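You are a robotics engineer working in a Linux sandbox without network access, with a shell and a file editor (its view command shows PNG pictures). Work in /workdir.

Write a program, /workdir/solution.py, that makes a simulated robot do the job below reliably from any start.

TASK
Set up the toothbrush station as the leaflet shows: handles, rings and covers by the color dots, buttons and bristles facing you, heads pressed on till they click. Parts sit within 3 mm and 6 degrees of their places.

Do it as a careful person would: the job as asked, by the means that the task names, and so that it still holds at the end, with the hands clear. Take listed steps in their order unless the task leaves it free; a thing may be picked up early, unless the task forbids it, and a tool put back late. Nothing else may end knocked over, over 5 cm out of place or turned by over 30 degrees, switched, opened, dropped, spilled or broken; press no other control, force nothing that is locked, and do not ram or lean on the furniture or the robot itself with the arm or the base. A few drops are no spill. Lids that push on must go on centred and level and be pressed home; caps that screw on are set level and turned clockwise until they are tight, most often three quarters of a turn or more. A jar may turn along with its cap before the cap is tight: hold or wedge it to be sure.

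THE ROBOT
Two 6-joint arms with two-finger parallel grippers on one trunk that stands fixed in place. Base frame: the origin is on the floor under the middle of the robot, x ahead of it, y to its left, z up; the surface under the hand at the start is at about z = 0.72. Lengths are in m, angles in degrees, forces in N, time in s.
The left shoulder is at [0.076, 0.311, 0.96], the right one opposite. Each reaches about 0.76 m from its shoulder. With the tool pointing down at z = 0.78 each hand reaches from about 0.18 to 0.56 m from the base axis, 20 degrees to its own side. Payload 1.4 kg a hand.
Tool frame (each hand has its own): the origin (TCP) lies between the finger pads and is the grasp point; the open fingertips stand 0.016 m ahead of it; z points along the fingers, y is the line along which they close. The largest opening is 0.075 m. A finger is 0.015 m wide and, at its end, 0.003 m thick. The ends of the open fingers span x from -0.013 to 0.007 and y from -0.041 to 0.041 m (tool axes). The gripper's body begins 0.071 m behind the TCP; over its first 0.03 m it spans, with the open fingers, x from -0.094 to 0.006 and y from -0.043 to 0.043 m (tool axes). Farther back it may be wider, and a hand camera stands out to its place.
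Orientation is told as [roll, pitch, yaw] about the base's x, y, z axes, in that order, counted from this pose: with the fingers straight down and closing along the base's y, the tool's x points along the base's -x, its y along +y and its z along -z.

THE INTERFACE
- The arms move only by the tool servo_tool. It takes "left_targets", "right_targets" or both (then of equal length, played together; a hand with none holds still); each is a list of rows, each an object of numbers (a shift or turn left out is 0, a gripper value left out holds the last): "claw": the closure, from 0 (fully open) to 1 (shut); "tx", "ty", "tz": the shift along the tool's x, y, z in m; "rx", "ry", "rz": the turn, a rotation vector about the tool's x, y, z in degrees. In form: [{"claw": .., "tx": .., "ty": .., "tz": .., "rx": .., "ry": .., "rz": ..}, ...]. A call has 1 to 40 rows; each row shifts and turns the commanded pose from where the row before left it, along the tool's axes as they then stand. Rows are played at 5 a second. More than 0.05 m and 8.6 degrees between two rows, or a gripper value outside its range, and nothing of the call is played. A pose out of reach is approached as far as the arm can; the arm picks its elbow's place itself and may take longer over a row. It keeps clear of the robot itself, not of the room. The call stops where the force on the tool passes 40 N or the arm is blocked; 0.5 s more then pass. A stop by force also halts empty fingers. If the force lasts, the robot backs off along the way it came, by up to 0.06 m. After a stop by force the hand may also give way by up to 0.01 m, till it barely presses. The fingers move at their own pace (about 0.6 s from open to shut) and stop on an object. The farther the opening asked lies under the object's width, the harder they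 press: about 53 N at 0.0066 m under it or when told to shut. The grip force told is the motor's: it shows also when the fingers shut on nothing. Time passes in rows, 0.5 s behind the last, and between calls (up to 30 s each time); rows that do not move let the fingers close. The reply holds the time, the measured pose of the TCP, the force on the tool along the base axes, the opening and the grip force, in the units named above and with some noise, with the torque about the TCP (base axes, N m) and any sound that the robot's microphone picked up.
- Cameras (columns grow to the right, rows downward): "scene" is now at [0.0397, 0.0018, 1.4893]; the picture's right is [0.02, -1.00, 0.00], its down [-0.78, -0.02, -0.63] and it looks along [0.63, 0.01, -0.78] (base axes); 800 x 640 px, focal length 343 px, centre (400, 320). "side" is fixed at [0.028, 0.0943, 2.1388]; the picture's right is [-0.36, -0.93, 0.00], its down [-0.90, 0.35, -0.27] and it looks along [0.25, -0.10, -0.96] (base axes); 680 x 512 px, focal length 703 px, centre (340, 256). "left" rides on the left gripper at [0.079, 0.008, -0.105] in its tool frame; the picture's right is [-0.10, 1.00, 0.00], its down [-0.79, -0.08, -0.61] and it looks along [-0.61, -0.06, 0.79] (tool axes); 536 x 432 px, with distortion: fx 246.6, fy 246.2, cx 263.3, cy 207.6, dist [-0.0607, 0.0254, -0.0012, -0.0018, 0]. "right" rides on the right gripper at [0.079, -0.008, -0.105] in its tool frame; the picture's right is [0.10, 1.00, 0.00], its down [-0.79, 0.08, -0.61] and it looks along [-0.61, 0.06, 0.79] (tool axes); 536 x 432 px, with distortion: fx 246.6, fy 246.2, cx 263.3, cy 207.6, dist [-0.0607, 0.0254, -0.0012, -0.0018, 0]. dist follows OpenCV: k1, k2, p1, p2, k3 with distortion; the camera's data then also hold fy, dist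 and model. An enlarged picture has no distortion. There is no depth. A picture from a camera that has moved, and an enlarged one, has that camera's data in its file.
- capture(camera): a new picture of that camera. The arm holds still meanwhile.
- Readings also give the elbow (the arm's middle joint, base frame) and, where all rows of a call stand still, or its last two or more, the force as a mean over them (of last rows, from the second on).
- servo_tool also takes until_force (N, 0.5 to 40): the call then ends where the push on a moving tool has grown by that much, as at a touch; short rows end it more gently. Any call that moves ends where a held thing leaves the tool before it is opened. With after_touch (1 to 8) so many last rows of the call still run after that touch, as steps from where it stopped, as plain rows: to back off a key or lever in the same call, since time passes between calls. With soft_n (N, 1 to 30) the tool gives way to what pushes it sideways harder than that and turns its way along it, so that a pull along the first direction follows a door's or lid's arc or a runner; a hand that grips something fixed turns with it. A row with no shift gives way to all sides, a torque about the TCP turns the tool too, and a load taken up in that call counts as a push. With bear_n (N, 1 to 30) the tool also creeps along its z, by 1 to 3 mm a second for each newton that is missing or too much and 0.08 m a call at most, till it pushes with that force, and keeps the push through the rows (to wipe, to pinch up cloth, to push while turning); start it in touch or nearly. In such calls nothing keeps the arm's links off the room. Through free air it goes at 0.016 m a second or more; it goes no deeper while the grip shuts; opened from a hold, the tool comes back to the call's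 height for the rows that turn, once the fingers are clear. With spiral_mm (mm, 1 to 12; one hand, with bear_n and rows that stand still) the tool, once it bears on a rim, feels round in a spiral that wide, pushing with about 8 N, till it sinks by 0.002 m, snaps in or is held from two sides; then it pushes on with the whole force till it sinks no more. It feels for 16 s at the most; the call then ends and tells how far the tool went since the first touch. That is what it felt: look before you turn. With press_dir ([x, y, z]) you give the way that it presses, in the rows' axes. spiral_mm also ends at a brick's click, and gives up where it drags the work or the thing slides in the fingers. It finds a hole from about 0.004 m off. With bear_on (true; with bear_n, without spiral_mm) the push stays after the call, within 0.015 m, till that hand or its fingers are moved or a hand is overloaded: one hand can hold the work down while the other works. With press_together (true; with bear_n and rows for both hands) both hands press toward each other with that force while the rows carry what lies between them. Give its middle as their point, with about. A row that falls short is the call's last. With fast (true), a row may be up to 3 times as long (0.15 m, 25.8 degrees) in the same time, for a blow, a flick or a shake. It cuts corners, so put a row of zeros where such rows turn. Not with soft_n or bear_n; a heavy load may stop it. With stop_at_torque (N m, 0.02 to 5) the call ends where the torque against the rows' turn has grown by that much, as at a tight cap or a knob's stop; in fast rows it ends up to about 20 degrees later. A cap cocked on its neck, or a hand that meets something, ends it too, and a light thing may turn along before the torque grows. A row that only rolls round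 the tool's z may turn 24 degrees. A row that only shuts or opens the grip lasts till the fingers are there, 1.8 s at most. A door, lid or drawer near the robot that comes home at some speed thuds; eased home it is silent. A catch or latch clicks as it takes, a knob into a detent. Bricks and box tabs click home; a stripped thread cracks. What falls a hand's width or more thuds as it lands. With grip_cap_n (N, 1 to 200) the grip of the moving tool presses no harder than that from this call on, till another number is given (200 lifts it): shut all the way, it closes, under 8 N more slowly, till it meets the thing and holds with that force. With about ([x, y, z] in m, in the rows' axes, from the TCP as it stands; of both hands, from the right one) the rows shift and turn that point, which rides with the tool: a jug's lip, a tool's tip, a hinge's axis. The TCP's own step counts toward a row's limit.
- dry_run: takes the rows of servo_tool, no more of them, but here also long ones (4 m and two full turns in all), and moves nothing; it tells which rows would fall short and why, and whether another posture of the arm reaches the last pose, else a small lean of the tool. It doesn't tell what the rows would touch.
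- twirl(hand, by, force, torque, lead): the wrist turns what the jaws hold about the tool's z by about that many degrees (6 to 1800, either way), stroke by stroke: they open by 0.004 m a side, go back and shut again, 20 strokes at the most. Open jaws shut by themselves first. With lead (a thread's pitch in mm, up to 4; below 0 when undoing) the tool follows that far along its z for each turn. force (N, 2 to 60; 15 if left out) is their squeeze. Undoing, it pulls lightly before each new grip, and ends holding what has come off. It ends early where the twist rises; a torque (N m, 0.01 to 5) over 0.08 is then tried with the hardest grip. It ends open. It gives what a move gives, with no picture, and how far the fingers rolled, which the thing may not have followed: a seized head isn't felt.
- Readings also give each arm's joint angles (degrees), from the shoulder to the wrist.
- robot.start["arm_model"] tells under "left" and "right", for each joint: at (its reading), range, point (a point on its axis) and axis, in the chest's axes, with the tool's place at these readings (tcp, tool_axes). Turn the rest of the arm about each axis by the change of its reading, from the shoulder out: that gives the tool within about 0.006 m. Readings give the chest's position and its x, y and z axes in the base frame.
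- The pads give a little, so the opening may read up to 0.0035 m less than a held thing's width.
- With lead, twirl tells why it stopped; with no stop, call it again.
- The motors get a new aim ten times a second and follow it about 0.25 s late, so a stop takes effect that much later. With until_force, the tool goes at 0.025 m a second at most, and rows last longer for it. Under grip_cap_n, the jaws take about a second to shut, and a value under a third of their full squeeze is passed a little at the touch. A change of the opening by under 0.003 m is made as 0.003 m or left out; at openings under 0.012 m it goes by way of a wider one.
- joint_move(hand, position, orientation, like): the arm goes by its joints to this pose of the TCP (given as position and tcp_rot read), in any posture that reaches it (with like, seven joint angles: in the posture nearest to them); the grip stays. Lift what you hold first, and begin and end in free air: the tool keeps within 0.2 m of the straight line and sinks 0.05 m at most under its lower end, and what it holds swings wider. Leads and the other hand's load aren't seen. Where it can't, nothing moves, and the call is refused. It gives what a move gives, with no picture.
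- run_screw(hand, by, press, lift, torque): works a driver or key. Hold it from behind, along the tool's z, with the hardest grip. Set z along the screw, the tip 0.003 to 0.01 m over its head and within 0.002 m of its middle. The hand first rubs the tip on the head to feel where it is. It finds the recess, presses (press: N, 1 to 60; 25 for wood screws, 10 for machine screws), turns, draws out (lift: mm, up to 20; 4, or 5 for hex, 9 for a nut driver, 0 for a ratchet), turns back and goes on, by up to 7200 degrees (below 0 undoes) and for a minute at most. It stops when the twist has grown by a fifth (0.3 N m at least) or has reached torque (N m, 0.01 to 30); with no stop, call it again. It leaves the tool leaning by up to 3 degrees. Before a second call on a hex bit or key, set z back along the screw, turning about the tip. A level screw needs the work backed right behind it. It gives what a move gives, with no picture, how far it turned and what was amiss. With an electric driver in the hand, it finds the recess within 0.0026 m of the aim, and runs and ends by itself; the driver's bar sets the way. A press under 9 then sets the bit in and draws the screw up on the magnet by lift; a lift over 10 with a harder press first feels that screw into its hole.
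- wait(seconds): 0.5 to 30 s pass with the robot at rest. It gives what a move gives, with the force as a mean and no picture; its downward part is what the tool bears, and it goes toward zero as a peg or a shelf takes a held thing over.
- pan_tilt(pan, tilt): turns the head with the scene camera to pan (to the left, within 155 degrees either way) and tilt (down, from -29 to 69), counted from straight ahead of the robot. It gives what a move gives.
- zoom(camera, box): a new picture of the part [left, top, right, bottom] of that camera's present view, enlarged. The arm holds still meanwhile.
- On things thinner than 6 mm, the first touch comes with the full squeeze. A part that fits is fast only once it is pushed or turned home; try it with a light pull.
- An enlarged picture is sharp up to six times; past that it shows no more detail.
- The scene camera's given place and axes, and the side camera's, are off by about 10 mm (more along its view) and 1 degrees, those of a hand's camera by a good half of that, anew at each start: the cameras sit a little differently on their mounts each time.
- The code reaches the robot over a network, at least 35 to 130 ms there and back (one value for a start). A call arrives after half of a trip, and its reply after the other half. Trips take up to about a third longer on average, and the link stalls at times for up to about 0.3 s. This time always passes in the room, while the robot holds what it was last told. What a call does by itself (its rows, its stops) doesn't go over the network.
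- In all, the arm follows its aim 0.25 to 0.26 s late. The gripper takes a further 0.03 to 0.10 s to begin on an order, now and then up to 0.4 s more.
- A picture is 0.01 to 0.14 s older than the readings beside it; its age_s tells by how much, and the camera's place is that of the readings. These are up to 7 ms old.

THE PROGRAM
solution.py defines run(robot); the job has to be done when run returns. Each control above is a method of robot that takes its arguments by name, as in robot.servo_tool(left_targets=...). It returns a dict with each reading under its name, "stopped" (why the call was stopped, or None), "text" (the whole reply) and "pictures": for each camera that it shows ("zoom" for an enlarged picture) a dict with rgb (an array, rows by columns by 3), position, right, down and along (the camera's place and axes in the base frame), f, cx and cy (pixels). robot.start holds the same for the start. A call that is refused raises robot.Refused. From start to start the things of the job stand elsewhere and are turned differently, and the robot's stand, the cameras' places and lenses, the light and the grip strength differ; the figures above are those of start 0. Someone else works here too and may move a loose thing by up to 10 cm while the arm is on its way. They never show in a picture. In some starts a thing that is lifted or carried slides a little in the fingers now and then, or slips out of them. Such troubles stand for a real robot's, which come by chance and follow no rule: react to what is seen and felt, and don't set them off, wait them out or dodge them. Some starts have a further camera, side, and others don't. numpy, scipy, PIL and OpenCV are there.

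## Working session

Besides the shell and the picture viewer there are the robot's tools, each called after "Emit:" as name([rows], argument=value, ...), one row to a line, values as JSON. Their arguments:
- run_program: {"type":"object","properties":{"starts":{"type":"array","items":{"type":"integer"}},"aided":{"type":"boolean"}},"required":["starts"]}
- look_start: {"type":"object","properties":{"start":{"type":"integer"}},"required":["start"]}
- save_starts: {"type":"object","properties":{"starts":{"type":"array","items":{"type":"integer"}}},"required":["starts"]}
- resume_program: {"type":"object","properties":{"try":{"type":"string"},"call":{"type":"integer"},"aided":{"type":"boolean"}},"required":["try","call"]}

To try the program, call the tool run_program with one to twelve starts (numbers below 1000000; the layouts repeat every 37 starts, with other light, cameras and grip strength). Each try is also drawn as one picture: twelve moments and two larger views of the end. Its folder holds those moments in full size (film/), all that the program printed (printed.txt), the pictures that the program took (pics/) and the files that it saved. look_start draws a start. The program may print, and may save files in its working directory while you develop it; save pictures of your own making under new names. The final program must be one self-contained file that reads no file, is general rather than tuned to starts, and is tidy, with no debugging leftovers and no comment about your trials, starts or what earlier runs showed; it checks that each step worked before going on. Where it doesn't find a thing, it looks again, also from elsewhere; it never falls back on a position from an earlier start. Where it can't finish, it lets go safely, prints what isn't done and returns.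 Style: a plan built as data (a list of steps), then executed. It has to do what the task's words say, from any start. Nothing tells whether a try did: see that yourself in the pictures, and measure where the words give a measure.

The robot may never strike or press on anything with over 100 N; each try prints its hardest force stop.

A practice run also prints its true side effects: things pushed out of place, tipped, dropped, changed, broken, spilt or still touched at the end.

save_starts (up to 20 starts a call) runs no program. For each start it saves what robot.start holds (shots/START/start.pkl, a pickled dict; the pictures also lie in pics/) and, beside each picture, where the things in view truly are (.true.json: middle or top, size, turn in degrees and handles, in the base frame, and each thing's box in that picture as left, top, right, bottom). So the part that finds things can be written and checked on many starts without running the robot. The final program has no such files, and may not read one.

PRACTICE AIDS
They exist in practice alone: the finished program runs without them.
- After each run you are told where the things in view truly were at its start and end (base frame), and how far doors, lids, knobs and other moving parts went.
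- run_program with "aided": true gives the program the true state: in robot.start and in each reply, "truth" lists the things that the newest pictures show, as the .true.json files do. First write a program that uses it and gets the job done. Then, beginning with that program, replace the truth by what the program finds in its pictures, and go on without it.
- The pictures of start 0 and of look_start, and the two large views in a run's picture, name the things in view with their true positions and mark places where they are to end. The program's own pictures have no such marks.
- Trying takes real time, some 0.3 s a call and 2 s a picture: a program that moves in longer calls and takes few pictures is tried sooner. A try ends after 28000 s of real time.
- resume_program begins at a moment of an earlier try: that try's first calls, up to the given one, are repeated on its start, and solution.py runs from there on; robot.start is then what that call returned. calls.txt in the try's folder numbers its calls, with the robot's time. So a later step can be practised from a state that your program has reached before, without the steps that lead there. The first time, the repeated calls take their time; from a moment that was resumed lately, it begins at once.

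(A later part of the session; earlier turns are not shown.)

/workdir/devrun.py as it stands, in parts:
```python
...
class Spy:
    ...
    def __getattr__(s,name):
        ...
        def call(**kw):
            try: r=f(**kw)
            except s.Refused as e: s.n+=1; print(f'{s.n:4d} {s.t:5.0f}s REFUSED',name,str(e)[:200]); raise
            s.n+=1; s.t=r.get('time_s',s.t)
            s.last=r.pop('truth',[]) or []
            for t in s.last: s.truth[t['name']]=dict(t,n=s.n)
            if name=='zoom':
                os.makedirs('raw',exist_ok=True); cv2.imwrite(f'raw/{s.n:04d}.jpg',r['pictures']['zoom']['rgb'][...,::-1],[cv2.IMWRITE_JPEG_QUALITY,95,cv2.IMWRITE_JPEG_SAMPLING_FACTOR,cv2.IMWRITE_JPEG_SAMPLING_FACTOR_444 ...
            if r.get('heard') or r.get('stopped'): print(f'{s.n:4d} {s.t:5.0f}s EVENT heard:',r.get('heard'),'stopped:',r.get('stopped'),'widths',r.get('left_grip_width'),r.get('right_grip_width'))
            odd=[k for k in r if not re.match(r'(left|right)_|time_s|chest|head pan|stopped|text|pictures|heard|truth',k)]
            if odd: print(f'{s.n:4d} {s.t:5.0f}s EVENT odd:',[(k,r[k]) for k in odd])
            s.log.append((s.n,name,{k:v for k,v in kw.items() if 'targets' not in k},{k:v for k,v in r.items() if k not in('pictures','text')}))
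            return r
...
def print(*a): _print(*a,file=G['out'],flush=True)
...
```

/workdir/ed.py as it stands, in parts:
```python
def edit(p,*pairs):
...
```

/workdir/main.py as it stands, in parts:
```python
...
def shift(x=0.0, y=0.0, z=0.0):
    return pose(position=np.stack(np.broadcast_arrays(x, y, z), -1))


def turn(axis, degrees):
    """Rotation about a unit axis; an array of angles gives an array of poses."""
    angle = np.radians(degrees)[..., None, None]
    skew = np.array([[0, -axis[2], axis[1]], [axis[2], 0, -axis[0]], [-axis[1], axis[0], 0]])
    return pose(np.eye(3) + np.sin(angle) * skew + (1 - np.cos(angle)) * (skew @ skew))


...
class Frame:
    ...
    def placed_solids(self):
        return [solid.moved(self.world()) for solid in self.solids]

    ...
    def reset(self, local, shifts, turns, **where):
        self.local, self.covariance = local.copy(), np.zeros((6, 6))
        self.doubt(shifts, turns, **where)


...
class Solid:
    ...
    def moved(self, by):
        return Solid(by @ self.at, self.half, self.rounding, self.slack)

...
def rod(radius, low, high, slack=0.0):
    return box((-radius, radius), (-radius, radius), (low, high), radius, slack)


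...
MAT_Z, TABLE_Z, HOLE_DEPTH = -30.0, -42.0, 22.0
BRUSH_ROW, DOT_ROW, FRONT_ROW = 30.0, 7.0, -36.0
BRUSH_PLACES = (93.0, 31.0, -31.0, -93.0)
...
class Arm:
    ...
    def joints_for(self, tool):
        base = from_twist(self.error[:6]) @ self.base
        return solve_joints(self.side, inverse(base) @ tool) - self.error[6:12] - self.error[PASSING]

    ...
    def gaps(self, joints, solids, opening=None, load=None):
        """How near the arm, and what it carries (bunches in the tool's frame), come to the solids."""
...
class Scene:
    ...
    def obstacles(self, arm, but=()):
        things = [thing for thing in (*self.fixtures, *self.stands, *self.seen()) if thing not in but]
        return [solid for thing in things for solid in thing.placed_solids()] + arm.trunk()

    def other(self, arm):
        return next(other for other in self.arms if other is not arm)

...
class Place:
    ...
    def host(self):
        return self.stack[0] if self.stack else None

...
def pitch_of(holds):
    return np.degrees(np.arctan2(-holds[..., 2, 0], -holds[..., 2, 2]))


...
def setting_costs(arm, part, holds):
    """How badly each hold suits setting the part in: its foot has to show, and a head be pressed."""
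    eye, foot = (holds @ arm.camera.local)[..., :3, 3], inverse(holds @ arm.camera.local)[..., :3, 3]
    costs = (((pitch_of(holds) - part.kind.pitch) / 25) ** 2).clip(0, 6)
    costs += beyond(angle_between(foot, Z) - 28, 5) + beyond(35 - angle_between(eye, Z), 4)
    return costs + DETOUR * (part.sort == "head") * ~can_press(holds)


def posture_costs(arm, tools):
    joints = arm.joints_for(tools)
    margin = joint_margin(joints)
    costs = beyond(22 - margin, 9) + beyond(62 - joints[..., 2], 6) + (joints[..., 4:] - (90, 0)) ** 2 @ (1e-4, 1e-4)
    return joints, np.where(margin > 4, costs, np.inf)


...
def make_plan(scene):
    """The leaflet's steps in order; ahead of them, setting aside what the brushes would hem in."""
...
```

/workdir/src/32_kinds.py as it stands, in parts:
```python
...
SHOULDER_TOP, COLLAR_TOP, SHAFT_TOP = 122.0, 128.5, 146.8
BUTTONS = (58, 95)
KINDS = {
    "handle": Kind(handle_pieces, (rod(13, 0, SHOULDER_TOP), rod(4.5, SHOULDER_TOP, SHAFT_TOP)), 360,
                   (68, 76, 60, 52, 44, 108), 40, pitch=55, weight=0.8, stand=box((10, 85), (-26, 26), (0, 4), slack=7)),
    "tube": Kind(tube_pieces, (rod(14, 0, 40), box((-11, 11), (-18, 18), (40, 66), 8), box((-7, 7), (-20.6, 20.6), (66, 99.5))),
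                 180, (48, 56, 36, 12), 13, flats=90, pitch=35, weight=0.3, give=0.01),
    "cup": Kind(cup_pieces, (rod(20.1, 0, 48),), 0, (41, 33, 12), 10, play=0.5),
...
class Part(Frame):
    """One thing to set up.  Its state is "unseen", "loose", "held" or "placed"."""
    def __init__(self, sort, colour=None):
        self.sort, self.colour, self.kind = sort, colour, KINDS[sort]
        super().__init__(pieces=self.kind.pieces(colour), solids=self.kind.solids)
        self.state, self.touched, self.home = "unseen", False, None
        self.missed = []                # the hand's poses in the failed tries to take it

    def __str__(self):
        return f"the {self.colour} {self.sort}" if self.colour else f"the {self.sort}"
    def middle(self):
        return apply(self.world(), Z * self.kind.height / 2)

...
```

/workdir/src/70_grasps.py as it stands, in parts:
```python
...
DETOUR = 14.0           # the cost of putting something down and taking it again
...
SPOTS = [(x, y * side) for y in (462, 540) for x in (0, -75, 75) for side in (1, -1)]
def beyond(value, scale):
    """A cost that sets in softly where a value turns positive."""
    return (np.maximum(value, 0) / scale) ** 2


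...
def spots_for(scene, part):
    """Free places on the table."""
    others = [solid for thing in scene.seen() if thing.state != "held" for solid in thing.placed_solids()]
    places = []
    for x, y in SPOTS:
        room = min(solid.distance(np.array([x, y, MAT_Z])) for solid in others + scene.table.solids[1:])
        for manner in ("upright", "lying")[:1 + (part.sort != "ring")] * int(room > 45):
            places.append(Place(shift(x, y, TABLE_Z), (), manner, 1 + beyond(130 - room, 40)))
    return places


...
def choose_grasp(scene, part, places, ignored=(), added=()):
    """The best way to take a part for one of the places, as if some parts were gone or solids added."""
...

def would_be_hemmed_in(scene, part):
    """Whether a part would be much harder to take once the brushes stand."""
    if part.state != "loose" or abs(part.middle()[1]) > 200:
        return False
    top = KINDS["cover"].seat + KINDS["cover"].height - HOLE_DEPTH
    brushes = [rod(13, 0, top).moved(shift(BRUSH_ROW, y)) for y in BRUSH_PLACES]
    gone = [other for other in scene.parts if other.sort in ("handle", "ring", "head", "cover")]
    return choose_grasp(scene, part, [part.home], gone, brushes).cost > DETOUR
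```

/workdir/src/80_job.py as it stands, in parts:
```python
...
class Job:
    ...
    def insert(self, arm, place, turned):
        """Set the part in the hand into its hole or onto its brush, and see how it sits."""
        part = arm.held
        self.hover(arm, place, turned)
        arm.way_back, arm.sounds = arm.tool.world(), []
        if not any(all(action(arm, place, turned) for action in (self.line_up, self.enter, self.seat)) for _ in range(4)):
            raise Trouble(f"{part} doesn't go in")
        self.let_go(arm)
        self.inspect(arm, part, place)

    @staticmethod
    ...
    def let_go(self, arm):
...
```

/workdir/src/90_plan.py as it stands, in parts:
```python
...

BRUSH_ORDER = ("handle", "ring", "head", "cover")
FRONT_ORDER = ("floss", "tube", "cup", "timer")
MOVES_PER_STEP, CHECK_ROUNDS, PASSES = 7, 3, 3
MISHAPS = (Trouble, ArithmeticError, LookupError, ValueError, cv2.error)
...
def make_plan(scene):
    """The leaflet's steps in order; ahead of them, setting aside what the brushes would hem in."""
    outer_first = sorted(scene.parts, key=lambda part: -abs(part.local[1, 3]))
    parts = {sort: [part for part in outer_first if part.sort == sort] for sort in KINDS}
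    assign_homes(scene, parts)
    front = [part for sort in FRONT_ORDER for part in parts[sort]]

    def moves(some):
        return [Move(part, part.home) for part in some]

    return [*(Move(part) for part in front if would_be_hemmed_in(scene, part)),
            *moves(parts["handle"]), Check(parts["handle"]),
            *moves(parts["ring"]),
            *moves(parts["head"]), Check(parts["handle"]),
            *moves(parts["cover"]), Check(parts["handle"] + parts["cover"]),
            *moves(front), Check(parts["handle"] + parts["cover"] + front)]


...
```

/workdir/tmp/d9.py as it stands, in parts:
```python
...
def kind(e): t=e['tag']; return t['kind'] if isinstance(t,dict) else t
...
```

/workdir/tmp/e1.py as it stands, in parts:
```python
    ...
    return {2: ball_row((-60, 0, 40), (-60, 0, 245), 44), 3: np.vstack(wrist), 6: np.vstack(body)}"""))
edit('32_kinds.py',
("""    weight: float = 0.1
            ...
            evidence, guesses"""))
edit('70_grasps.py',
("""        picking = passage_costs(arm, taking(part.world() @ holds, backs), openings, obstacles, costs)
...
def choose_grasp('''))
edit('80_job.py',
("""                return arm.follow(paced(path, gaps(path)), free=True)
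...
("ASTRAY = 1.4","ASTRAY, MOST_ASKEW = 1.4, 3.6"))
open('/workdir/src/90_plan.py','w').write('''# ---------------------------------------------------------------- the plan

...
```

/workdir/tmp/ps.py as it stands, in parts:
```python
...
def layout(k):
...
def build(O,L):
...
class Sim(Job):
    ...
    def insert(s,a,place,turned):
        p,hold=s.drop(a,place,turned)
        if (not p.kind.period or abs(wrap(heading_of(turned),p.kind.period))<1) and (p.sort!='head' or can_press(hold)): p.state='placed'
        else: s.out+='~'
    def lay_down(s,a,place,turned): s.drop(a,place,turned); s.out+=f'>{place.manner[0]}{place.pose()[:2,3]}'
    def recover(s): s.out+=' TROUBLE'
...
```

```bash
cd /workdir && python - <<'EOF'
from ed import edit
edit('32_kinds.py',
("""        self.missed = []                # the hand's poses in the failed tries to take it
""","""        self.missed = []                # the hand's poses in the failed tries to take it
        self.reluctance = {1: 0, -1: 0}     # an added cost of setting it aside on the left and on the right
"""))
edit('70_grasps.py',
("""manner, 1 + beyond(130 - room, 40)))""","""manner,
                                1 + beyond(130 - room, 40) + part.reluctance[np.sign(y)]))"""),
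(("def would_be_hemmed_in",None),'''def cost_behind_brushes(scene, part, home, ignored=()):
    """What it will cost to bring a part to its home once the brushes stand."""
    top = KINDS["cover"].seat + KINDS["cover"].height - HOLE_DEPTH
    brushes = [rod(13, 0, top).moved(shift(BRUSH_ROW, y)) for y in BRUSH_PLACES]
    gone = [other for other in scene.parts if other.sort in BRUSH_ORDER]
    return choose_grasp(scene, part, [home], [*gone, *ignored], brushes).cost


def would_be_hemmed_in(scene, part):
    return part.state == "loose" and abs(part.middle()[1]) < 200 and cost_behind_brushes(scene, part, part.home) > DETOUR


def rate_sides(scene, part):
    """Note how much harder than usual a part gets to its home from either side of the table."""
    for x, y in SPOTS[:2]:
        there, costs = Part(part.sort), []
        for heading in (0, 90)[:1 + bool(part.kind.period)]:
            there.local = shift(x, y, TABLE_Z) @ turn(Z, heading)
            costs.append(cost_behind_brushes(scene, there, part.home, scene.parts))
        part.reluctance[np.sign(y)] = np.clip(min(costs) - DETOUR / 2, 0, 2 * DETOUR)


'''))
edit('90_plan.py',
('''BRUSH_ORDER = ("handle", "ring", "head", "cover")
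FRONT_ORDER = ("floss", "tube", "cup", "timer")
''',''),
("""    front = [part for sort in FRONT_ORDER for part in parts[sort]]
""","""    front = [part for sort in FRONT_ORDER for part in parts[sort]]
    for part in front:
        rate_sides(scene, part)
"""))
edit('32_kinds.py',("BUTTONS = (58, 95)\n",'''BUTTONS = (58, 95)
BRUSH_ORDER = ("handle", "ring", "head", "cover")
FRONT_ORDER = ("floss", "tube", "cup", "timer")
'''))
edit('80_job.py',("""        self.let_go(arm)
        part.reset(shift(*(part.local - target)""","""        self.let_go(arm)
        part.reluctance[arm.side] += DETOUR / 3
        part.reset(shift(*(part.local - target)"""))
edit('/workdir/tmp/ps.py',("def lay_down(s,a,place,turned): ","def lay_down(s,a,place,turned): a.held.reluctance[a.side]+=DETOUR/3; "))
edit('/workdir/devrun.py',("time_s|chest|head pan|stopped|text|pictures|heard|truth'","time_s|chest|head pan|stopped|text|pictures|heard|truth|taken|\\d\\.\\d\\d times|(left|right) joints allow'"))
EOF
grep -n "SIDES" src/*.py | head -3; python build.py; (timeout 560 python tmp/ps.py 1 3 5  > tmp/ps_a.txt 2>&1 &  timeout 560 python tmp/ps.py 7 10 11 > tmp/ps_b.txt 2>&1; wait); cat tmp/ps_a.txt tmp/ps_b.txt
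```

```text
src/10_geometry.py:111:SIDES = {"left": 1, "right": -1}
src/50_arm.py:45:        self.robot, self.name, self.side = robot, name, SIDES[name]
src/60_scene.py:39:        self.arms = [Arm(robot, name) for name in SIDES]
== 1 [307. -20.] moves 24 worst 24 cpu 56 routes 16 MISSING []
 green_handle[l 21 p70 s-0]>u[ 75. 540.] yellow_handle[r 21 p70 s-0]>u[ -75. -540.] pink_handle[l 24 p70 s-0]>u[-75. 540.] blue_handle[r 24 p70 s-0]>u[ -75. -540.] CHECK[6 2 6 2] green_head[l 9 p0 s-0] CHECK[16 6 16 13] CHECK[47 6 47 17] floss[r 9 p20 s90] tube[l 13 p20 s90] cup[r 12 p55 s-165] timer[r 7 p50 s-60] CHECK[47 7 47 7]
== 3 [357. -20.] moves 21 worst 16 cpu 49 routes 19 MISSING []
 green_handle[l 6 p70 s-0] yellow_handle[r 7 p70 s-0] (route 10 11) pink_handle[l 14 p65 s-0] blue_handle[r 15 p65 s-0] CHECK[5 2 5 2] CHECK[9 7 9 6] CHECK[11 8 11 7] floss[l 16 p20 s-0]>u[-75. 540.] floss[l 12 p20 s90] tube[l 12 p20 s-90] cup[l 7 p55 s75] CHECK[14 7 14 7]
== 5 [357.  30.] moves 23 worst 24 cpu 58 routes 24 MISSING []
 floss[l 16 p10 s180]>u[  0. 540.] timer[r 24 p75 s-0]>u[ -75. -540.] green_handle[l 6 p70 s-0] (route 10 10) yellow_handle[r 6 p70 s-0] (route 10 12) pink_handle[l 19 p70 s-15] blue_handle[r 15 p65 s-0] CHECK[5 1 5 1] CHECK[9 5 9 6] pink_cover[l 16 p80 s-15] CHECK[10 5 11 8] floss[l 21 p0 s180]>u[-75. 540.] floss[l 22 p20 s-90] tube[l 9 p65 s-90] CHECK[14 6 14 8]
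== 7 [357. -70.] moves 21 worst 36 cpu 51 routes 21 MISSING []
 floss[r 16 p10 s90]>u[ -75. -540.] green_handle[l 7 p70 s-0] (route 10 13) yellow_handle[r 9 p65 s-0] pink_handle[l 18 p75 s-15] blue_handle[r 15 p65 s-0] CHECK[5 3 5 2] yellow_ring[l 6 p30 s-15] CHECK[9 6 9 5] blue_cover[r 36 p-70 s-165] CHECK[11 6 11 5] floss[r 14 p30 s90] tube[l 10 p50 s-90] cup[l 7 p50 s-75] CHECK[14 8 14 7]
== 10 [307. -70.] moves 25 worst 31 cpu 57 routes 16 MISSING []
 green_handle[l 22 p70 s-0]>u[ 75. 540.] yellow_handle[r 20 p70 s-0]>u[ -75. -540.] pink_handle[l 31 p70 s-15]>u[ 75. 540.] blue_handle[r 22 p75 s-0]>u[ -75. -540.] CHECK[6 2 6 2] yellow_ring[r 12 p40 s60] CHECK[16 9 16 5] CHECK[47 10 47 5] floss[l 16 p20 s180]>u[  0. 540.] floss[l 8 p20 s90] cup[r 12 p55 s135] timer[r 7 p50 s-135] CHECK[47 8 47 6]
== 11 [357. -70.] moves 21 worst 17 cpu 50 routes 19 MISSING []
 green_handle[l 7 p70 s-0] yellow_handle[r 9 p65 s-0] (route 10 9) pink_handle[l 14 p65 s-0] (route 10 9) blue_handle[r 15 p65 s-0] CHECK[5 2 5 3] yellow_ring[l 6 p30 s-15] CHECK[9 6 9 6] pink_cover[l 10 p75 s-0] CHECK[11 6 11 6] floss[l 17 p40 s-0]>u[  0. 462.] floss[l 10 p20 s-90] tube[r 11 p20 s90] CHECK[14 8 14 7]
```

```bash
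cd /workdir && cat > tmp/f5.py <<'EOF'
import sys; sys.path.insert(0,'/workdir'); sys.path.insert(0,'/workdir/tmp')
from ps import *
np.set_printoptions(precision=1)
for O,sort,side in [((357,30),'floss',1),((357,-70),'floss',-1),((307,-20),'cup',1),((307,30),'floss',1)]:
    _,L=layout(5); J=build(np.array([*O,762.]),L); S=J.scene; m.rate_sides=lambda *a:0; m.would_be_hemmed_in=lambda *a:0; plan=make_plan(S)
    for p in S.parts:
        if p.sort in BRUSH_ORDER: p.local=p.home.local; p.parent=p.home.host(); p.state='placed'
        else: p.state='unseen'
    p=[q for q in S.parts if q.sort==sort][0]; p.state='loose'; p.touched=True
    for yaw in (0,90):
        p.local=shift(0,462*side,TABLE_Z)@turn(Z,yaw)
        g=choose_grasp(S,p,[p.home]); 
        if g.hold is None: continue
        a=g.arm; j=a.joints_for(g.tools)
        print(O,sort,yaw,g.cost,pitch_of(g.hold),g.hold[2,3],'gaps',a.gaps(j,S.obstacles(a,[p]),g.opening),'posture',posture_costs(a,g.tools)[1],'set',setting_costs(a,p,g.hold),j[4])
        for q in S.parts:
            if q.state=='placed' and a.gaps(j[4:],q.placed_solids(),g.opening).min()<12: print('    ',q,a.gaps(j[4:],q.placed_solids(),g.opening))
EOF
python tmp/f5.py
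```

```text
(357, 30) floss 0 21.531090560128643 20.000000000000007 49.93468135035362 gaps [37.  40.  40.  40.   3.3 12.5  8.7  8.2] posture [0.4 0.4 0.4 0.4 0.3 0.3 0.3 0.3] set 0.03999999999999988 [ 39.9  25.3 119.4  22.1  74.8 -48.3]
     the green handle [11.8 13.2 15.8 19.3]
     the green cover [ 3.3 13.1  8.7  8.2]
     the pink cover [12.1 12.8 15.  10.9]
     the green head [ 7.9 12.5 12.9 12.7]
(357, 30) floss 90 21.127050819959166 20.000000000000007 49.93468135035362 gaps [37.  40.  40.  40.   3.3 12.5  8.7  8.2] posture [0.1 0.1 0.1 0.1 0.3 0.3 0.3 0.3] set 0.03999999999999988 [ 39.9  25.3 119.4  22.1  74.8 -48.3]
     the green handle [11.8 13.2 15.8 19.3]
     the green cover [ 3.3 13.1  8.7  8.2]
     the pink cover [12.1 12.8 15.  10.9]
     the green head [ 7.9 12.5 12.9 12.7]
(357, -70) floss 0 15.086720060258015 30.000000000000004 48.67986928011505 gaps [36.  40.  40.  40.   5.   9.4  8.2  8.4] posture [0.4 0.4 0.4 0.4 0.3 0.3 0.3 0.3] set 0.04000000000000006 [ 38.5  24.1 124.   12.1  66.9 -47.5]
     the pink handle [11.  10.1 14.9 20.5]
     the green cover [5.  9.4 8.2 8.4]
     the pink cover [ 6.8 10.4 16.1 14.5]
     the green head [ 9.5 12.5 12.7 12.9]
     the pink ring [14.2 11.8 13.7 25.6]
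(357, -70) floss 90 14.807814013560492 30.000000000000004 48.67986928011505 gaps [36.  40.  40.  40.   5.   9.4  8.2  8.4] posture [0.2 0.2 0.2 0.2 0.3 0.3 0.3 0.3] set 0.04000000000000006 [ 38.5  24.1 124.   12.1  66.9 -47.5]
     the pink handle [11.  10.1 14.9 20.5]
     the green cover [5.  9.4 8.2 8.4]
     the pink cover [ 6.8 10.4 16.1 14.5]
     the green head [ 9.5 12.5 12.7 12.9]
     the pink ring [14.2 11.8 13.7 25.6]
(307, -20) cup 0 19.3088772164716 50.00000000000001 45.515415333320384 gaps [26.2 36.8 40.  40.   8.1 14.7 15.5  3.6] posture [0.6 0.6 0.7 0.5 0.  0.  0.  0. ] set 1.0000000000000004 [ 59.3  32.1 127.5 -28.6  78.  -10.2]
     the yellow handle [11.6 21.  34.3 18.5]
     the yellow cover [13.9 14.7 22.3  3.6]
     the yellow head [ 8.1 16.5 26.8  8.1]
     the yellow ring [11.9 24.8 36.9 20.4]
(307, -20) cup 90 19.308877216471604 50.00000000000001 45.515415333320384 gaps [26.2 36.8 40.  40.   8.1 14.7 15.5  3.6] posture [0.6 0.6 0.7 0.5 0.  0.  0.  0. ] set 1.0000000000000004 [ 59.3  32.1 127.5 -28.6  78.  -10.2]
     the yellow handle [11.6 21.  34.3 18.5]
     the yellow cover [13.9 14.7 22.3  3.6]
     the yellow head [ 8.1 16.5 26.8  8.1]
     the yellow ring [11.9 24.8 36.9 20.4]
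(307, 30) floss 0 11.898777111506503 20.000000000000007 49.93468135035362 gaps [37.  40.  40.  40.   6.3 12.5  8.7  8.2] posture [0.3 0.3 0.3 0.3 0.2 0.2 0.2 0.2] set 0.03999999999999988 [ 46.   18.8 129.6  17.   76.2 -42.3]
     the green handle [11.8 13.2 15.8 19.3]
     the green cover [ 6.3 13.8  8.7  8.2]
     the pink cover [12.5 12.8 15.  10.9]
     the green head [11.2 12.5 12.9 12.7]
(307, 30) floss 90 11.657121907430922 20.000000000000007 49.93468135035362 gaps [37.  40.  40.  40.   6.3 12.5  8.7  8.2] posture [0.2 0.2 0.2 0.2 0.2 0.2 0.2 0.2] set 0.03999999999999988 [ 46.   18.8 129.6  17.   76.2 -42.3]
     the green handle [11.8 13.2 15.8 19.3]
     the green cover [ 6.3 13.8  8.7  8.2]
     the pink cover [12.5 12.8 15.  10.9]
     the green head [11.2 12.5 12.9 12.7]
```

Emit:
run_program(starts=[5,8,9,10,11,37,38,44], aided=true)

```text
start 5: the simulator could not run this start; take another

start 8: the program ran to its end; ended at 57 s after 49 calls; force stops 0; side effects: none; picture: runs/019_start8/film.png
truly, at the start (base frame, m): blue toothbrush handle middle [0.4, -0.294, 0.745], turned -90.0 degrees; blue name ring middle [0.579, 0.16, 0.743], turned -90.0 degrees; blue bristle cover middle [0.594, -0.407, 0.747], turned 114.0 degrees; green toothbrush handle middle [0.401, 0.321, 0.745], turned -90.0 degrees; green name ring middle [0.579, -0.252, 0.743], turned -90.0 degrees; green bristle cover middle [0.517, 0.275, 0.747], turned -90.0 degrees; pink toothbrush handle middle [0.401, 0.256, 0.745], turned -90.0 degrees; pink name ring middle [0.579, -0.2, 0.743], turned -90.0 degrees; pink bristle cover middle [0.594, 0.349, 0.747], turned -4.0 degrees; yellow toothbrush handle middle [0.4, -0.361, 0.745], turned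 -90.0 degrees; yellow name ring middle [0.579, 0.212, 0.743], turned -90.0 degrees; yellow bristle cover middle [0.525, -0.329, 0.747], turned -167.0 degrees; small toothpaste tube middle [0.322, 0.177, 0.781], turned -52.0 degrees; purple floss case middle [0.517, 0.025, 0.757], turned 5.0 degrees; red sand timer middle [0.675, -0.275, 0.755], turned -120.0 degrees; teal rinse cup middle [0.567, -0.057, 0.756], turned 79.0 degrees
truly, at the end (base frame, m): blue toothbrush handle middle [0.4, -0.294, 0.745], turned -90.0 degrees; blue name ring middle [0.579, 0.16, 0.743], turned -90.0 degrees; blue bristle cover middle [0.594, -0.407, 0.747], turned 114.0 degrees; green toothbrush handle middle [0.401, 0.321, 0.745], turned -90.0 degrees; green name ring middle [0.579, -0.252, 0.743], turned -90.0 degrees; green bristle cover middle [0.517, 0.275, 0.747], turned -90.0 degrees; pink toothbrush handle middle [0.401, 0.256, 0.745], turned -90.0 degrees; pink name ring middle [0.579, -0.2, 0.743], turned -90.0 degrees; pink bristle cover middle [0.594, 0.349, 0.747], turned -4.0 degrees; yellow toothbrush handle middle [0.4, -0.361, 0.745], turned -90.0 degrees; yellow name ring middle [0.579, 0.212, 0.743], turned -90.0 degrees; yellow bristle cover middle [0.525, -0.329, 0.747], turned -167.0 degrees; small toothpaste tube middle [0.322, 0.177, 0.781], turned -52.0 degrees; purple floss case middle [0.517, 0.025, 0.757], turned 5.0 degrees; red sand timer middle [0.675, -0.275, 0.755], turned -120.0 degrees; teal rinse cup middle [0.567, -0.057, 0.756], turned 79.0 degrees
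Nothing is done: the left camera doesn't show the station.

start 9: the program ran to its end; ended at 1308 s after 962 calls; force stops 0; side effects: none; picture: runs/019_start9/film.png
truly, at the start (base frame, m): blue toothbrush handle middle [0.4, -0.244, 0.745], turned -90.0 degrees; blue name ring middle [0.579, 0.21, 0.743], turned -90.0 degrees; blue bristle cover middle [0.58, -0.335, 0.747], turned -147.0 degrees; green toothbrush handle middle [0.401, 0.371, 0.745], turned -90.0 degrees; green name ring middle [0.579, -0.202, 0.743], turned -90.0 degrees; green bristle cover middle [0.517, 0.325, 0.747], turned -90.0 degrees; pink toothbrush handle middle [0.401, 0.306, 0.745], turned -90.0 degrees; pink name ring middle [0.579, -0.15, 0.743], turned -90.0 degrees; pink bristle cover middle [0.541, 0.379, 0.747], turned -90.0 degrees; yellow toothbrush handle middle [0.4, -0.311, 0.745], turned -90.0 degrees; yellow name ring middle [0.579, 0.262, 0.743], turned -90.0 degrees; yellow bristle cover middle [0.561, -0.252, 0.747], turned 162.0 degrees; small toothpaste tube middle [0.325, 0.22, 0.781], turned 130.0 degrees; purple floss case middle [0.529, 0.121, 0.757], turned 0.0 degrees; red sand timer middle [0.584, -0.07, 0.767], turned 149.0 degrees; teal rinse cup middle [0.52, 0.052, 0.756], turned 70.0 degrees
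truly, at the end (base frame, m): blue toothbrush handle middle [0.437, 0.123, 0.813], turned -88.0 degrees; blue name ring middle [0.437, 0.123, 0.865], turned -93.0 degrees; blue bristle cover middle [0.437, 0.124, 0.922], turned -85.0 degrees; green toothbrush handle middle [0.437, 0.061, 0.813], turned -90.0 degrees; green name ring middle [0.437, 0.061, 0.865], turned -59.0 degrees; green bristle cover middle [0.437, 0.06, 0.923], turned -149.0 degrees; pink toothbrush handle middle [0.437, -0.001, 0.813], turned -92.0 degrees; pink name ring middle [0.437, -0.001, 0.865], turned -50.0 degrees; pink bristle cover middle [0.437, -0.001, 0.923], turned -137.0 degrees; yellow toothbrush handle middle [0.437, -0.063, 0.813], turned -93.0 degrees; yellow name ring middle [0.437, -0.063, 0.865], turned -145.0 degrees; yellow bristle cover middle [0.437, -0.062, 0.922], turned -156.0 degrees; small toothpaste tube middle [0.371, 0.126, 0.789], turned 91.0 degrees; purple floss case middle [0.371, 0.06, 0.765], turned 90.0 degrees; red sand timer middle [0.372, -0.004, 0.775], turned 118.0 degrees; teal rinse cup middle [0.371, -0.063, 0.764], turned 145.0 degrees
The station is set up.

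start 10: the simulator could not run this start; take another

start 11: the program ran to its end; ended at 1361 s after 967 calls; force stops 0; side effects: none; picture: runs/019_start11/film.png
truly, at the start (base frame, m): blue toothbrush handle middle [0.35, -0.344, 0.745], turned -90.0 degrees; blue name ring middle [0.529, 0.11, 0.743], turned -90.0 degrees; blue bristle cover middle [0.484, -0.409, 0.747], turned 12.0 degrees; green toothbrush handle middle [0.351, 0.271, 0.745], turned -90.0 degrees; green name ring middle [0.529, -0.302, 0.743], turned -90.0 degrees; green bristle cover middle [0.466, 0.252, 0.747], turned 140.0 degrees; pink toothbrush handle middle [0.351, 0.206, 0.745], turned -90.0 degrees; pink name ring middle [0.529, -0.25, 0.743], turned -90.0 degrees; pink bristle cover middle [0.528, 0.362, 0.733], turned 2.0 degrees; yellow toothbrush handle middle [0.35, -0.411, 0.745], turned -90.0 degrees; yellow name ring middle [0.529, 0.162, 0.743], turned -90.0 degrees; yellow bristle cover middle [0.467, -0.365, 0.747], turned -90.0 degrees; small toothpaste tube middle [0.283, 0.131, 0.781], turned -114.0 degrees; purple floss case middle [0.478, 0.033, 0.757], turned -153.0 degrees; red sand timer middle [0.523, -0.082, 0.767], turned -116.0 degrees; teal rinse cup middle [0.537, 0.013, 0.756], turned 97.0 degrees
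truly, at the end (base frame, m): blue toothbrush handle middle [0.386, 0.023, 0.813], turned -87.0 degrees; blue name ring middle [0.386, 0.023, 0.865], turned -117.0 degrees; blue bristle cover middle [0.386, 0.023, 0.922], turned 135.0 degrees; green toothbrush handle middle [0.386, -0.039, 0.813], turned -90.0 degrees; green name ring middle [0.386, -0.039, 0.865], turned -47.0 degrees; green bristle cover middle [0.387, -0.039, 0.923], turned 64.0 degrees; pink toothbrush handle middle [0.387, -0.101, 0.813], turned -90.0 degrees; pink name ring middle [0.387, -0.101, 0.865], turned -58.0 degrees; pink bristle cover middle [0.386, -0.103, 0.923], turned -31.0 degrees; yellow toothbrush handle middle [0.386, -0.163, 0.813], turned -89.0 degrees; yellow name ring middle [0.386, -0.163, 0.865], turned -52.0 degrees; yellow bristle cover middle [0.387, -0.163, 0.922], turned -32.0 degrees; small toothpaste tube middle [0.321, 0.025, 0.789], turned -95.0 degrees; purple floss case middle [0.32, -0.039, 0.765], turned -90.0 degrees; red sand timer middle [0.321, -0.105, 0.775], turned -88.0 degrees; teal rinse cup middle [0.321, -0.163, 0.764], turned 82.0 degrees
The station is set up.

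start 37: the program ran to its end; ended at 1301 s after 929 calls; force stops 0; side effects: none; picture: runs/019_start37/film.png
truly, at the start (base frame, m): blue toothbrush handle middle [0.4, -0.294, 0.745], turned -90.0 degrees; blue name ring middle [0.579, 0.16, 0.743], turned -90.0 degrees; blue bristle cover middle [0.572, -0.335, 0.747], turned 139.0 degrees; green toothbrush handle middle [0.401, 0.321, 0.745], turned -90.0 degrees; green name ring middle [0.579, -0.252, 0.743], turned -90.0 degrees; green bristle cover middle [0.532, 0.291, 0.747], turned 0.0 degrees; pink toothbrush handle middle [0.401, 0.256, 0.745], turned -90.0 degrees; pink name ring middle [0.579, -0.2, 0.743], turned -90.0 degrees; pink bristle cover middle [0.572, 0.325, 0.747], turned -90.0 degrees; yellow toothbrush handle middle [0.4, -0.361, 0.745], turned -90.0 degrees; yellow name ring middle [0.579, 0.212, 0.743], turned -90.0 degrees; yellow bristle cover middle [0.517, -0.315, 0.747], turned -90.0 degrees; small toothpaste tube middle [0.346, 0.191, 0.781], turned -169.0 degrees; purple floss case middle [0.531, -0.022, 0.757], turned -96.0 degrees; red sand timer middle [0.383, -0.213, 0.767], turned -122.0 degrees; teal rinse cup middle [0.578, -0.133, 0.756], turned -176.0 degrees
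truly, at the end (base frame, m): blue toothbrush handle middle [0.437, 0.073, 0.813], turned -87.0 degrees; blue name ring middle [0.437, 0.073, 0.865], turned -103.0 degrees; blue bristle cover middle [0.436, 0.074, 0.923], turned -156.0 degrees; green toothbrush handle middle [0.437, 0.011, 0.813], turned -89.0 degrees; green name ring middle [0.437, 0.011, 0.865], turned -52.0 degrees; green bristle cover middle [0.437, 0.01, 0.923], turned -72.0 degrees; pink toothbrush handle middle [0.437, -0.051, 0.813], turned -91.0 degrees; pink name ring middle [0.437, -0.051, 0.865], turned -46.0 degrees; pink bristle cover middle [0.438, -0.052, 0.923], turned -91.0 degrees; yellow toothbrush handle middle [0.436, -0.113, 0.813], turned -91.0 degrees; yellow name ring middle [0.436, -0.113, 0.865], turned -121.0 degrees; yellow bristle cover middle [0.437, -0.113, 0.923], turned -47.0 degrees; small toothpaste tube middle [0.371, 0.075, 0.789], turned -90.0 degrees; purple floss case middle [0.371, 0.009, 0.765], turned -91.0 degrees; red sand timer middle [0.371, -0.055, 0.775], turned -77.0 degrees; teal rinse cup middle [0.371, -0.113, 0.764], turned 153.0 degrees
The station is set up.

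start 38: the program ran to its end; ended at 1525 s after 1055 calls; force stops 0; side effects: none; picture: runs/019_start38/film.png
truly, at the start (base frame, m): blue toothbrush handle middle [0.3, -0.294, 0.745], turned -90.0 degrees; blue name ring middle [0.479, 0.16, 0.743], turned -90.0 degrees; blue bristle cover middle [0.466, -0.371, 0.747], turned -143.0 degrees; green toothbrush handle middle [0.301, 0.321, 0.745], turned -90.0 degrees; green name ring middle [0.479, -0.252, 0.743], turned -90.0 degrees; green bristle cover middle [0.417, 0.275, 0.747], turned -90.0 degrees; pink toothbrush handle middle [0.301, 0.256, 0.745], turned -90.0 degrees; pink name ring middle [0.479, -0.2, 0.743], turned -90.0 degrees; pink bristle cover middle [0.434, 0.377, 0.747], turned 92.0 degrees; yellow toothbrush handle middle [0.3, -0.361, 0.745], turned -90.0 degrees; yellow name ring middle [0.479, 0.212, 0.743], turned -90.0 degrees; yellow bristle cover middle [0.417, -0.315, 0.747], turned -90.0 degrees; small toothpaste tube middle [0.362, 0.16, 0.781], turned -156.0 degrees; purple floss case middle [0.494, -0.168, 0.757], turned -176.0 degrees; red sand timer middle [0.237, -0.193, 0.767], turned 60.0 degrees; teal rinse cup middle [0.57, -0.282, 0.744], turned 90.0 degrees
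truly, at the end (base frame, m): blue toothbrush handle middle [0.336, 0.073, 0.813], turned -90.0 degrees; blue name ring middle [0.337, 0.073, 0.865], turned -118.0 degrees; blue bristle cover middle [0.336, 0.073, 0.923], turned -52.0 degrees; green toothbrush handle middle [0.337, 0.011, 0.813], turned -88.0 degrees; green name ring middle [0.338, 0.011, 0.865], turned -28.0 degrees; green bristle cover middle [0.337, 0.011, 0.923], turned -147.0 degrees; pink toothbrush handle middle [0.337, -0.052, 0.813], turned -89.0 degrees; pink name ring middle [0.337, -0.052, 0.865], turned -97.0 degrees; pink bristle cover middle [0.338, -0.052, 0.923], turned 2.0 degrees; yellow toothbrush handle middle [0.336, -0.113, 0.813], turned -93.0 degrees; yellow name ring middle [0.337, -0.113, 0.865], turned -142.0 degrees; yellow bristle cover middle [0.337, -0.113, 0.923], turned -49.0 degrees; small toothpaste tube middle [0.271, 0.074, 0.789], turned 86.0 degrees; purple floss case middle [0.271, 0.009, 0.765], turned -89.0 degrees; red sand timer middle [0.271, -0.055, 0.775], turned 30.0 degrees; teal rinse cup middle [0.271, -0.113, 0.764], turned 150.0 degrees
The station is set up.

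start 44: the simulator could not run this start; take another
```

```bash
cd /workdir; ls runs | tail -9; python sm.py 019; for s in 5 10 44; do ls runs/019_start$s 2>/dev/null | head; tail -n 2 runs/019_start$s/log.txt | cut -c1-200; done; cut -c1-260 runs/019_start8/log.txt
```

```text
018_start7
019_start10
019_start11
019_start37
019_start38
019_start44
019_start5
019_start8
019_start9
== 019_start10
17 SURVEY floss UNSEEN
66 put green handle 17.3 upright [75 540 -42] -15
82 SURVEY floss UNSEEN
142 put yellow handle 16.4 upright [-75 -540 -42] -15
159 SURVEY floss UNSEEN
214 put pink handle 17.1 upright [75 540 -42] 0
230 SURVEY floss UNSEEN
277 put blue handle 16.4 upright [-75 -540 -42] -15
295 SURVEY floss UNSEEN
== 019_start11
 HEADS pink ? (handle 0.0; believed 1 -1); yellow ? (handle 1.0; believed -5 -0); blue ? (handle 2.0; believed 7 3); green ? (handle 0.0; believed -1 -
738 put floss 15.6 upright [0 462 -42] -135
864 AGAIN tube after [-0.7 0.2 -0.1 -0.9 0.1 -175.6]
911 SURVEY timer UNSEEN
959 review floss 78.0 [-0.6 -1.3 -0.0 -0.5 3.9 178.6]
 FINAL ca:0 ha:3 ha:0 ha:0 ha:1
 cpu 160 mem 171
== 019_start37
393 SURVEY pink cover gone from [165. 345. -14.] at [108. 354. -14.] tilt 0
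 HEADS yellow ? (handle -1.0; believed -6 -2); pink ? (handle 0.0; believed -3 -1); green ? (handle 1.0; believed -1 1); blue ? (handle 3.0; believed 6
 FINAL ca:-1 ha:3 ha:1 ha:-1 ha:-1
 cpu 152 mem 183
== 019_start38
64 put green handle 17.3 upright [75 540 -42] 0
141 put yellow handle 17.3 upright [-75 -540 -42] -15
220 put pink handle 17.9 upright [-75 540 -42] 0
297 put blue handle 17.3 upright [-75 -540 -42] 0
 HEADS pink ? (handle 1.0; believed -2 0); yellow ? (handle -3.0; believed -6 -3); green ? (handle 2.0; believed -2 2); blue ? (handle 0.0; believed -2
 FINAL ca:1 ha:0 ha:2 ha:1 ha:-3
 cpu 175 mem 170
== 019_start44
62 put floss 15.4 upright [-75 -540 -42] 30
== 019_start5
64 put floss 15.4 upright [0 540 -42] 45
89 SURVEY timer UNSEEN
98 put timer 20 upright [-75 -540 -42] 15
== 019_start8
15 SURVEY floss UNSEEN
 FINAL ca:95 ha:0/t90 ha:0/t90 ha:0/t90 ha:0/t90
 cpu 18 mem 172
== 019_start9
15 SURVEY floss at [124. 94. 4.] tilt 40
56 TROUBLE the floss has moved
71 put floss 15.4 upright [-75 540 -42] -45
 HEADS blue ? (handle 2.0; believed 6 2); yellow ? (handle -3.0; believed -7 -3); pink ? (handle -2.0; believed -1 -2); green ? (handle 0.0; believed 2
 FINAL ca:180 ha:2 ha:0 ha:-2 ha:-3
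 cpu 159 mem 171
log.txt
pics
printed.txt
raw
solution.py
states
 400   548s   look st 1.00/618 blue ring 0.77/53 blue handle 0.71/305 | tool [-0.0 0.1 0.3 0.0 0.0 -0.0] blue ring [0.4 -0.1 -0.4 -0.1 -0.3 -0.0] blue handle [-0.1 0.0 0.1 -0.3 -0.4 -0.1]
 400   548s lowered blue ring [-1.0 0.1 -4.8 -0.2 1.1 1.5]
log.txt
pics
printed.txt
raw
solution.py
states
 340   532s   look yellow ring 0.12/75 | tool [0.1 -0.2 -0.1 0.0 0.0 -0.0] yellow ring [-0.4 -0.0 0.4 -0.0 0.0 -0.0]
 340   532s   look yellow ring 0.10/75 | tool [-0.6 -0.0 -0.0 -0.0 -0.1 -0.0] yellow ring [0.1 -0.4 -1.0 0.1 -0.0 -0.0]
log.txt
pics
printed.txt
raw
solution.py
states
 417   536s     settle [0.0 0.0 -0.1 0.2 -0.0 -0.0] [-0.0, -0.0, -0.0, -0.0, -0.0, -0.0]
 417   536s lined up pink ring [1.0 0.1 4.2 0.3 -0.1 -0.4]
   3     1s travel left 28 40.0
  15     8s SURVEY floss UNSEEN
  15     8s base [419.2 -22.0 747.2  0.0  0.0 -0.5] parts tube [-85, 197, 20]; cup [160, -37, -7]; floss UNSEEN; timer [268, -255, -7]; blue cover [187, -387, -14]; green cover [110, 295, -14]; pink cover [187, 369, -14]; yellow cover [118, -309, -14]
  15     8s travel left 28 40.0
  23    34s camera left [1.1 1.0 0.6 0.1 0.2 -0.1] [0.91, 0.95, 0.96, 0.88]
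  24    34s   look st 0.20/1382 mat 0.58/498 | tool [10.5 45.4 11.3 4.0 -0.4 1.9]
  24    34s travel left 28 40.0
  32    42s camera left [1.0 1.1 0.6 0.1 0.2 -0.1] [0.91, 0.97, 0.95, 0.85]
  33    42s   look st 0.23/1406 mat 0.09/288 | tool [-5.4 24.9 5.4 1.3 0.1 0.8]
  33    42s travel left 28 40.0
  41    51s camera left [0.9 1.0 0.2 -0.0 0.2 -0.2] [0.87, 0.93, 0.99, 0.95]
  42    51s   look st 0.23/1082 mat 0.28/642 | tool [31.9 39.7 -1.4 0.5 2.3 0.8]
  42    51s travel left 28 40.0
FINAL purple case z757 y95 t0; blue cover z747 y204 t0; green cover z747 y0 t0; pink cover z747 y86 t0; yellow cover z747 y-77 t0; teal cup z756 y169 t0; blue handle z745 y0 t90; green handle z745 y0 t90; pink handle z745 y0 t90; yellow handle z745 y0 t90; blu
cpu 18 mem 172
```

```bash
cd /workdir && python - <<'EOF'
import cv2,numpy as np
ims=[cv2.resize(cv2.imread(f'runs/019_start8/raw/{n:04d}.jpg'),(600,480)) for n in (11,24,33,42) if cv2.imread(f'runs/019_start8/raw/{n:04d}.jpg') is not None]
import os; print(sorted(os.listdir('runs/019_start8/raw')))
while len(ims)<4: ims.append(ims[0]*0)
cv2.imwrite('tmp/a.png',np.vstack([np.hstack(ims[:2]),np.hstack(ims[2:])]))
EOF
cat lk.py; cat src/45_seeking.py
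```

```text
['0010.jpg', '0011.jpg', '0012.jpg', '0013.jpg', '0014.jpg', '0015.jpg', '0020.jpg', '0023.jpg', '0024.jpg', '0029.jpg', '0032.jpg', '0033.jpg', '0038.jpg', '0041.jpg', '0042.jpg', '0045.jpg', '0046.jpg', '0047.jpg', '0048.jpg', '0049.jpg']
"""dev: replay looks/surveys: python lk.py RUN cols size n[b] ...   (b: overlay before the fit; r: raw)"""
import sys,glob,pickle,cv2,numpy as np
import devrun; from dv import *
class Run:
    def __init__(s,name):
        s.d=sorted(glob.glob(f'/workdir/runs/{name.rstrip("/")}*'))[0]; s.looks=pickle.load(open(s.d+'/looks.pkl','rb'))
    def at(s,n): return min(s.looks,key=lambda l:abs(l['n']-n))
    def load(s,l):
        job=devrun.restore(l['state']); S=job.scene
        views=[View(balanced(cv2.imread(f'{s.d}/raw/{n:04d}.jpg')[...,::-1],S.gains[c]),f,ctr,S.cameras[c]) for n,c,f,ctr in l['views']]
        return job,S,views
    def redo(s,l,S,views):
        it=iter(views); S.picture=lambda *a,**k: next(it)
        parts=[S.parts[i] for i in l['parts']]
        return S.look(S.arms[l['arm']],parts,None,l['reach'],len(views)>1,[S.parts[i] for i in l['marks']])
if __name__=='__main__':
    R=Run(sys.argv[1]); cols,size=int(sys.argv[2]),int(sys.argv[3]); ims=[]
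    for a in sys.argv[4:]:
        l=R.at(int(a.rstrip('brf'))); job,S,views=R.load(l)
        if l['kind']=='look':
            T=[S.parts[i] for i in l['parts']+l['marks']]; b=T[0].local.copy()
            if 'b' not in a: r=R.redo(l,S,views); print(l['n'],T[0],'share %.2f'%r,to_twist(inverse(b)@T[0].local).round(1))
            T=T+[S.station]*('f' in a)
        else: T=S.seen()
        for v in views:
            i=np.clip(v.image,0,255).astype(np.uint8) if 'r' in a else overlay(v,T,S.bodies(),crop='f' not in a,pad=40)
            i=np.ascontiguousarray(i); cv2.putText(i,str(l['n']),(4,24),0,.8,(255,255,0),2); ims.append(i)
    fitsheet(ims,cols=cols,size=size)
# ---------------------------------------------------------------- seeking by colour

class Evidence:
    """A coarse copy of a view; it tells where a colour shows that the known bodies don't explain."""

    def __init__(self, view, bodies):
        image = cv2.resize(view.image, None, fx=0.5, fy=0.5, interpolation=cv2.INTER_AREA)
        self.view = View(image, view.focal / 2, (view.centre - 0.5) / 2, view.frame)
        self.depth, self.known = np.full(image.shape[:2], np.inf), np.full(image.shape[:2], -1)
        self.fits, self.explained = {}, np.zeros(image.shape[:2], np.float32)
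        for body in bodies:
            self.include(body)

    def render(self, body):
        """The window of the picture around a body, and the body's depth and colour in it."""
        pixels = self.view.project(body.points())
        left, top = np.clip(pixels.min(0), 0, self.view.size - 1).astype(int)
        right, bottom = np.clip(pixels.max(0) + 2, 1, self.view.size).astype(int)
        grid = np.stack(np.meshgrid(np.arange(left, right), np.arange(top, bottom)), -1)
        depth, colour = first_hits(self.view, grid.reshape(-1, 2), [body])
        return np.s_[top:bottom, left:right], depth.reshape(grid.shape[:2]), colour.reshape(grid.shape[:2])

    def include(self, body):
        window, depth, colour = self.render(body)
        nearer = depth < self.depth[window]
        self.depth[window][nearer], self.known[window][nearer] = depth[nearer], colour[nearer]
        self.explained[window][nearer] = membership(self.view.image[window], colour)[nearer]

    def surplus(self, colour):
        """From 1 where the colour shows unexplained to -1 where what is known shows instead."""
        if colour not in self.fits:
            self.fits[colour] = membership(self.view.image, colour)
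        fits = self.fits[colour]
        return fits - np.maximum(self.explained, 0.3 * (1 - fits))

    def match(self, body, reach=0):
        """The body's best shift in the picture, within reach (mm).

        Returns that shift, the area that then speaks for the body, and the area of it in view.
        """
        (rows, columns), depth, colour = self.render(body)
        shown = depth < self.depth[rows, columns] + 10
        if not shown.any():
            return np.zeros(2), 0.0, 0.0
        cell = np.median(depth[shown]) / self.view.focal
        margin = int(reach / cell)
        region = np.s_[rows.start:rows.stop + 2 * margin, columns.start:columns.stop + 2 * margin]
        scores = sum(cv2.matchTemplate(np.pad(self.surplus(index), margin)[region],
                                       (shown & (colour == index)).astype(np.float32), cv2.TM_CCORR)
                     for index in np.unique(colour[shown]))
        _, score, _, best = cv2.minMaxLoc(scores)
        return np.subtract(best, margin), score * cell ** 2, shown.sum() * cell ** 2

    def seeds(self, part, count):
        """Pixels around which the part's colours show on the mat, the table or the station."""
        ground = np.isin(self.known, [COLOURS.index(name) for name in ("mat", "wood", "white", "dot")])
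        own = {COLOURS.index(piece.colour) for piece in part.pieces if piece.colour not in ("hole", "steel")}
        shows = ground * np.max([self.surplus(colour) for colour in own], 0).clip(0)
        if not ground.any():
            return []
        cell = np.median(self.depth[ground]) / self.view.focal
        size = max(part.kind.height, 20) / cell
        seeds = []
        while len(seeds) < count:
            _, peak, _, seed = cv2.minMaxLoc(cv2.GaussianBlur(shows, (0, 0), size / 5))
            if peak * 2 * np.pi * (size * cell / 5) ** 2 < 25:
                break
            seeds.append(seed)
            cv2.circle(shows, seed, int(0.75 * size), 0, -1)
        return np.array(seeds, float)
```

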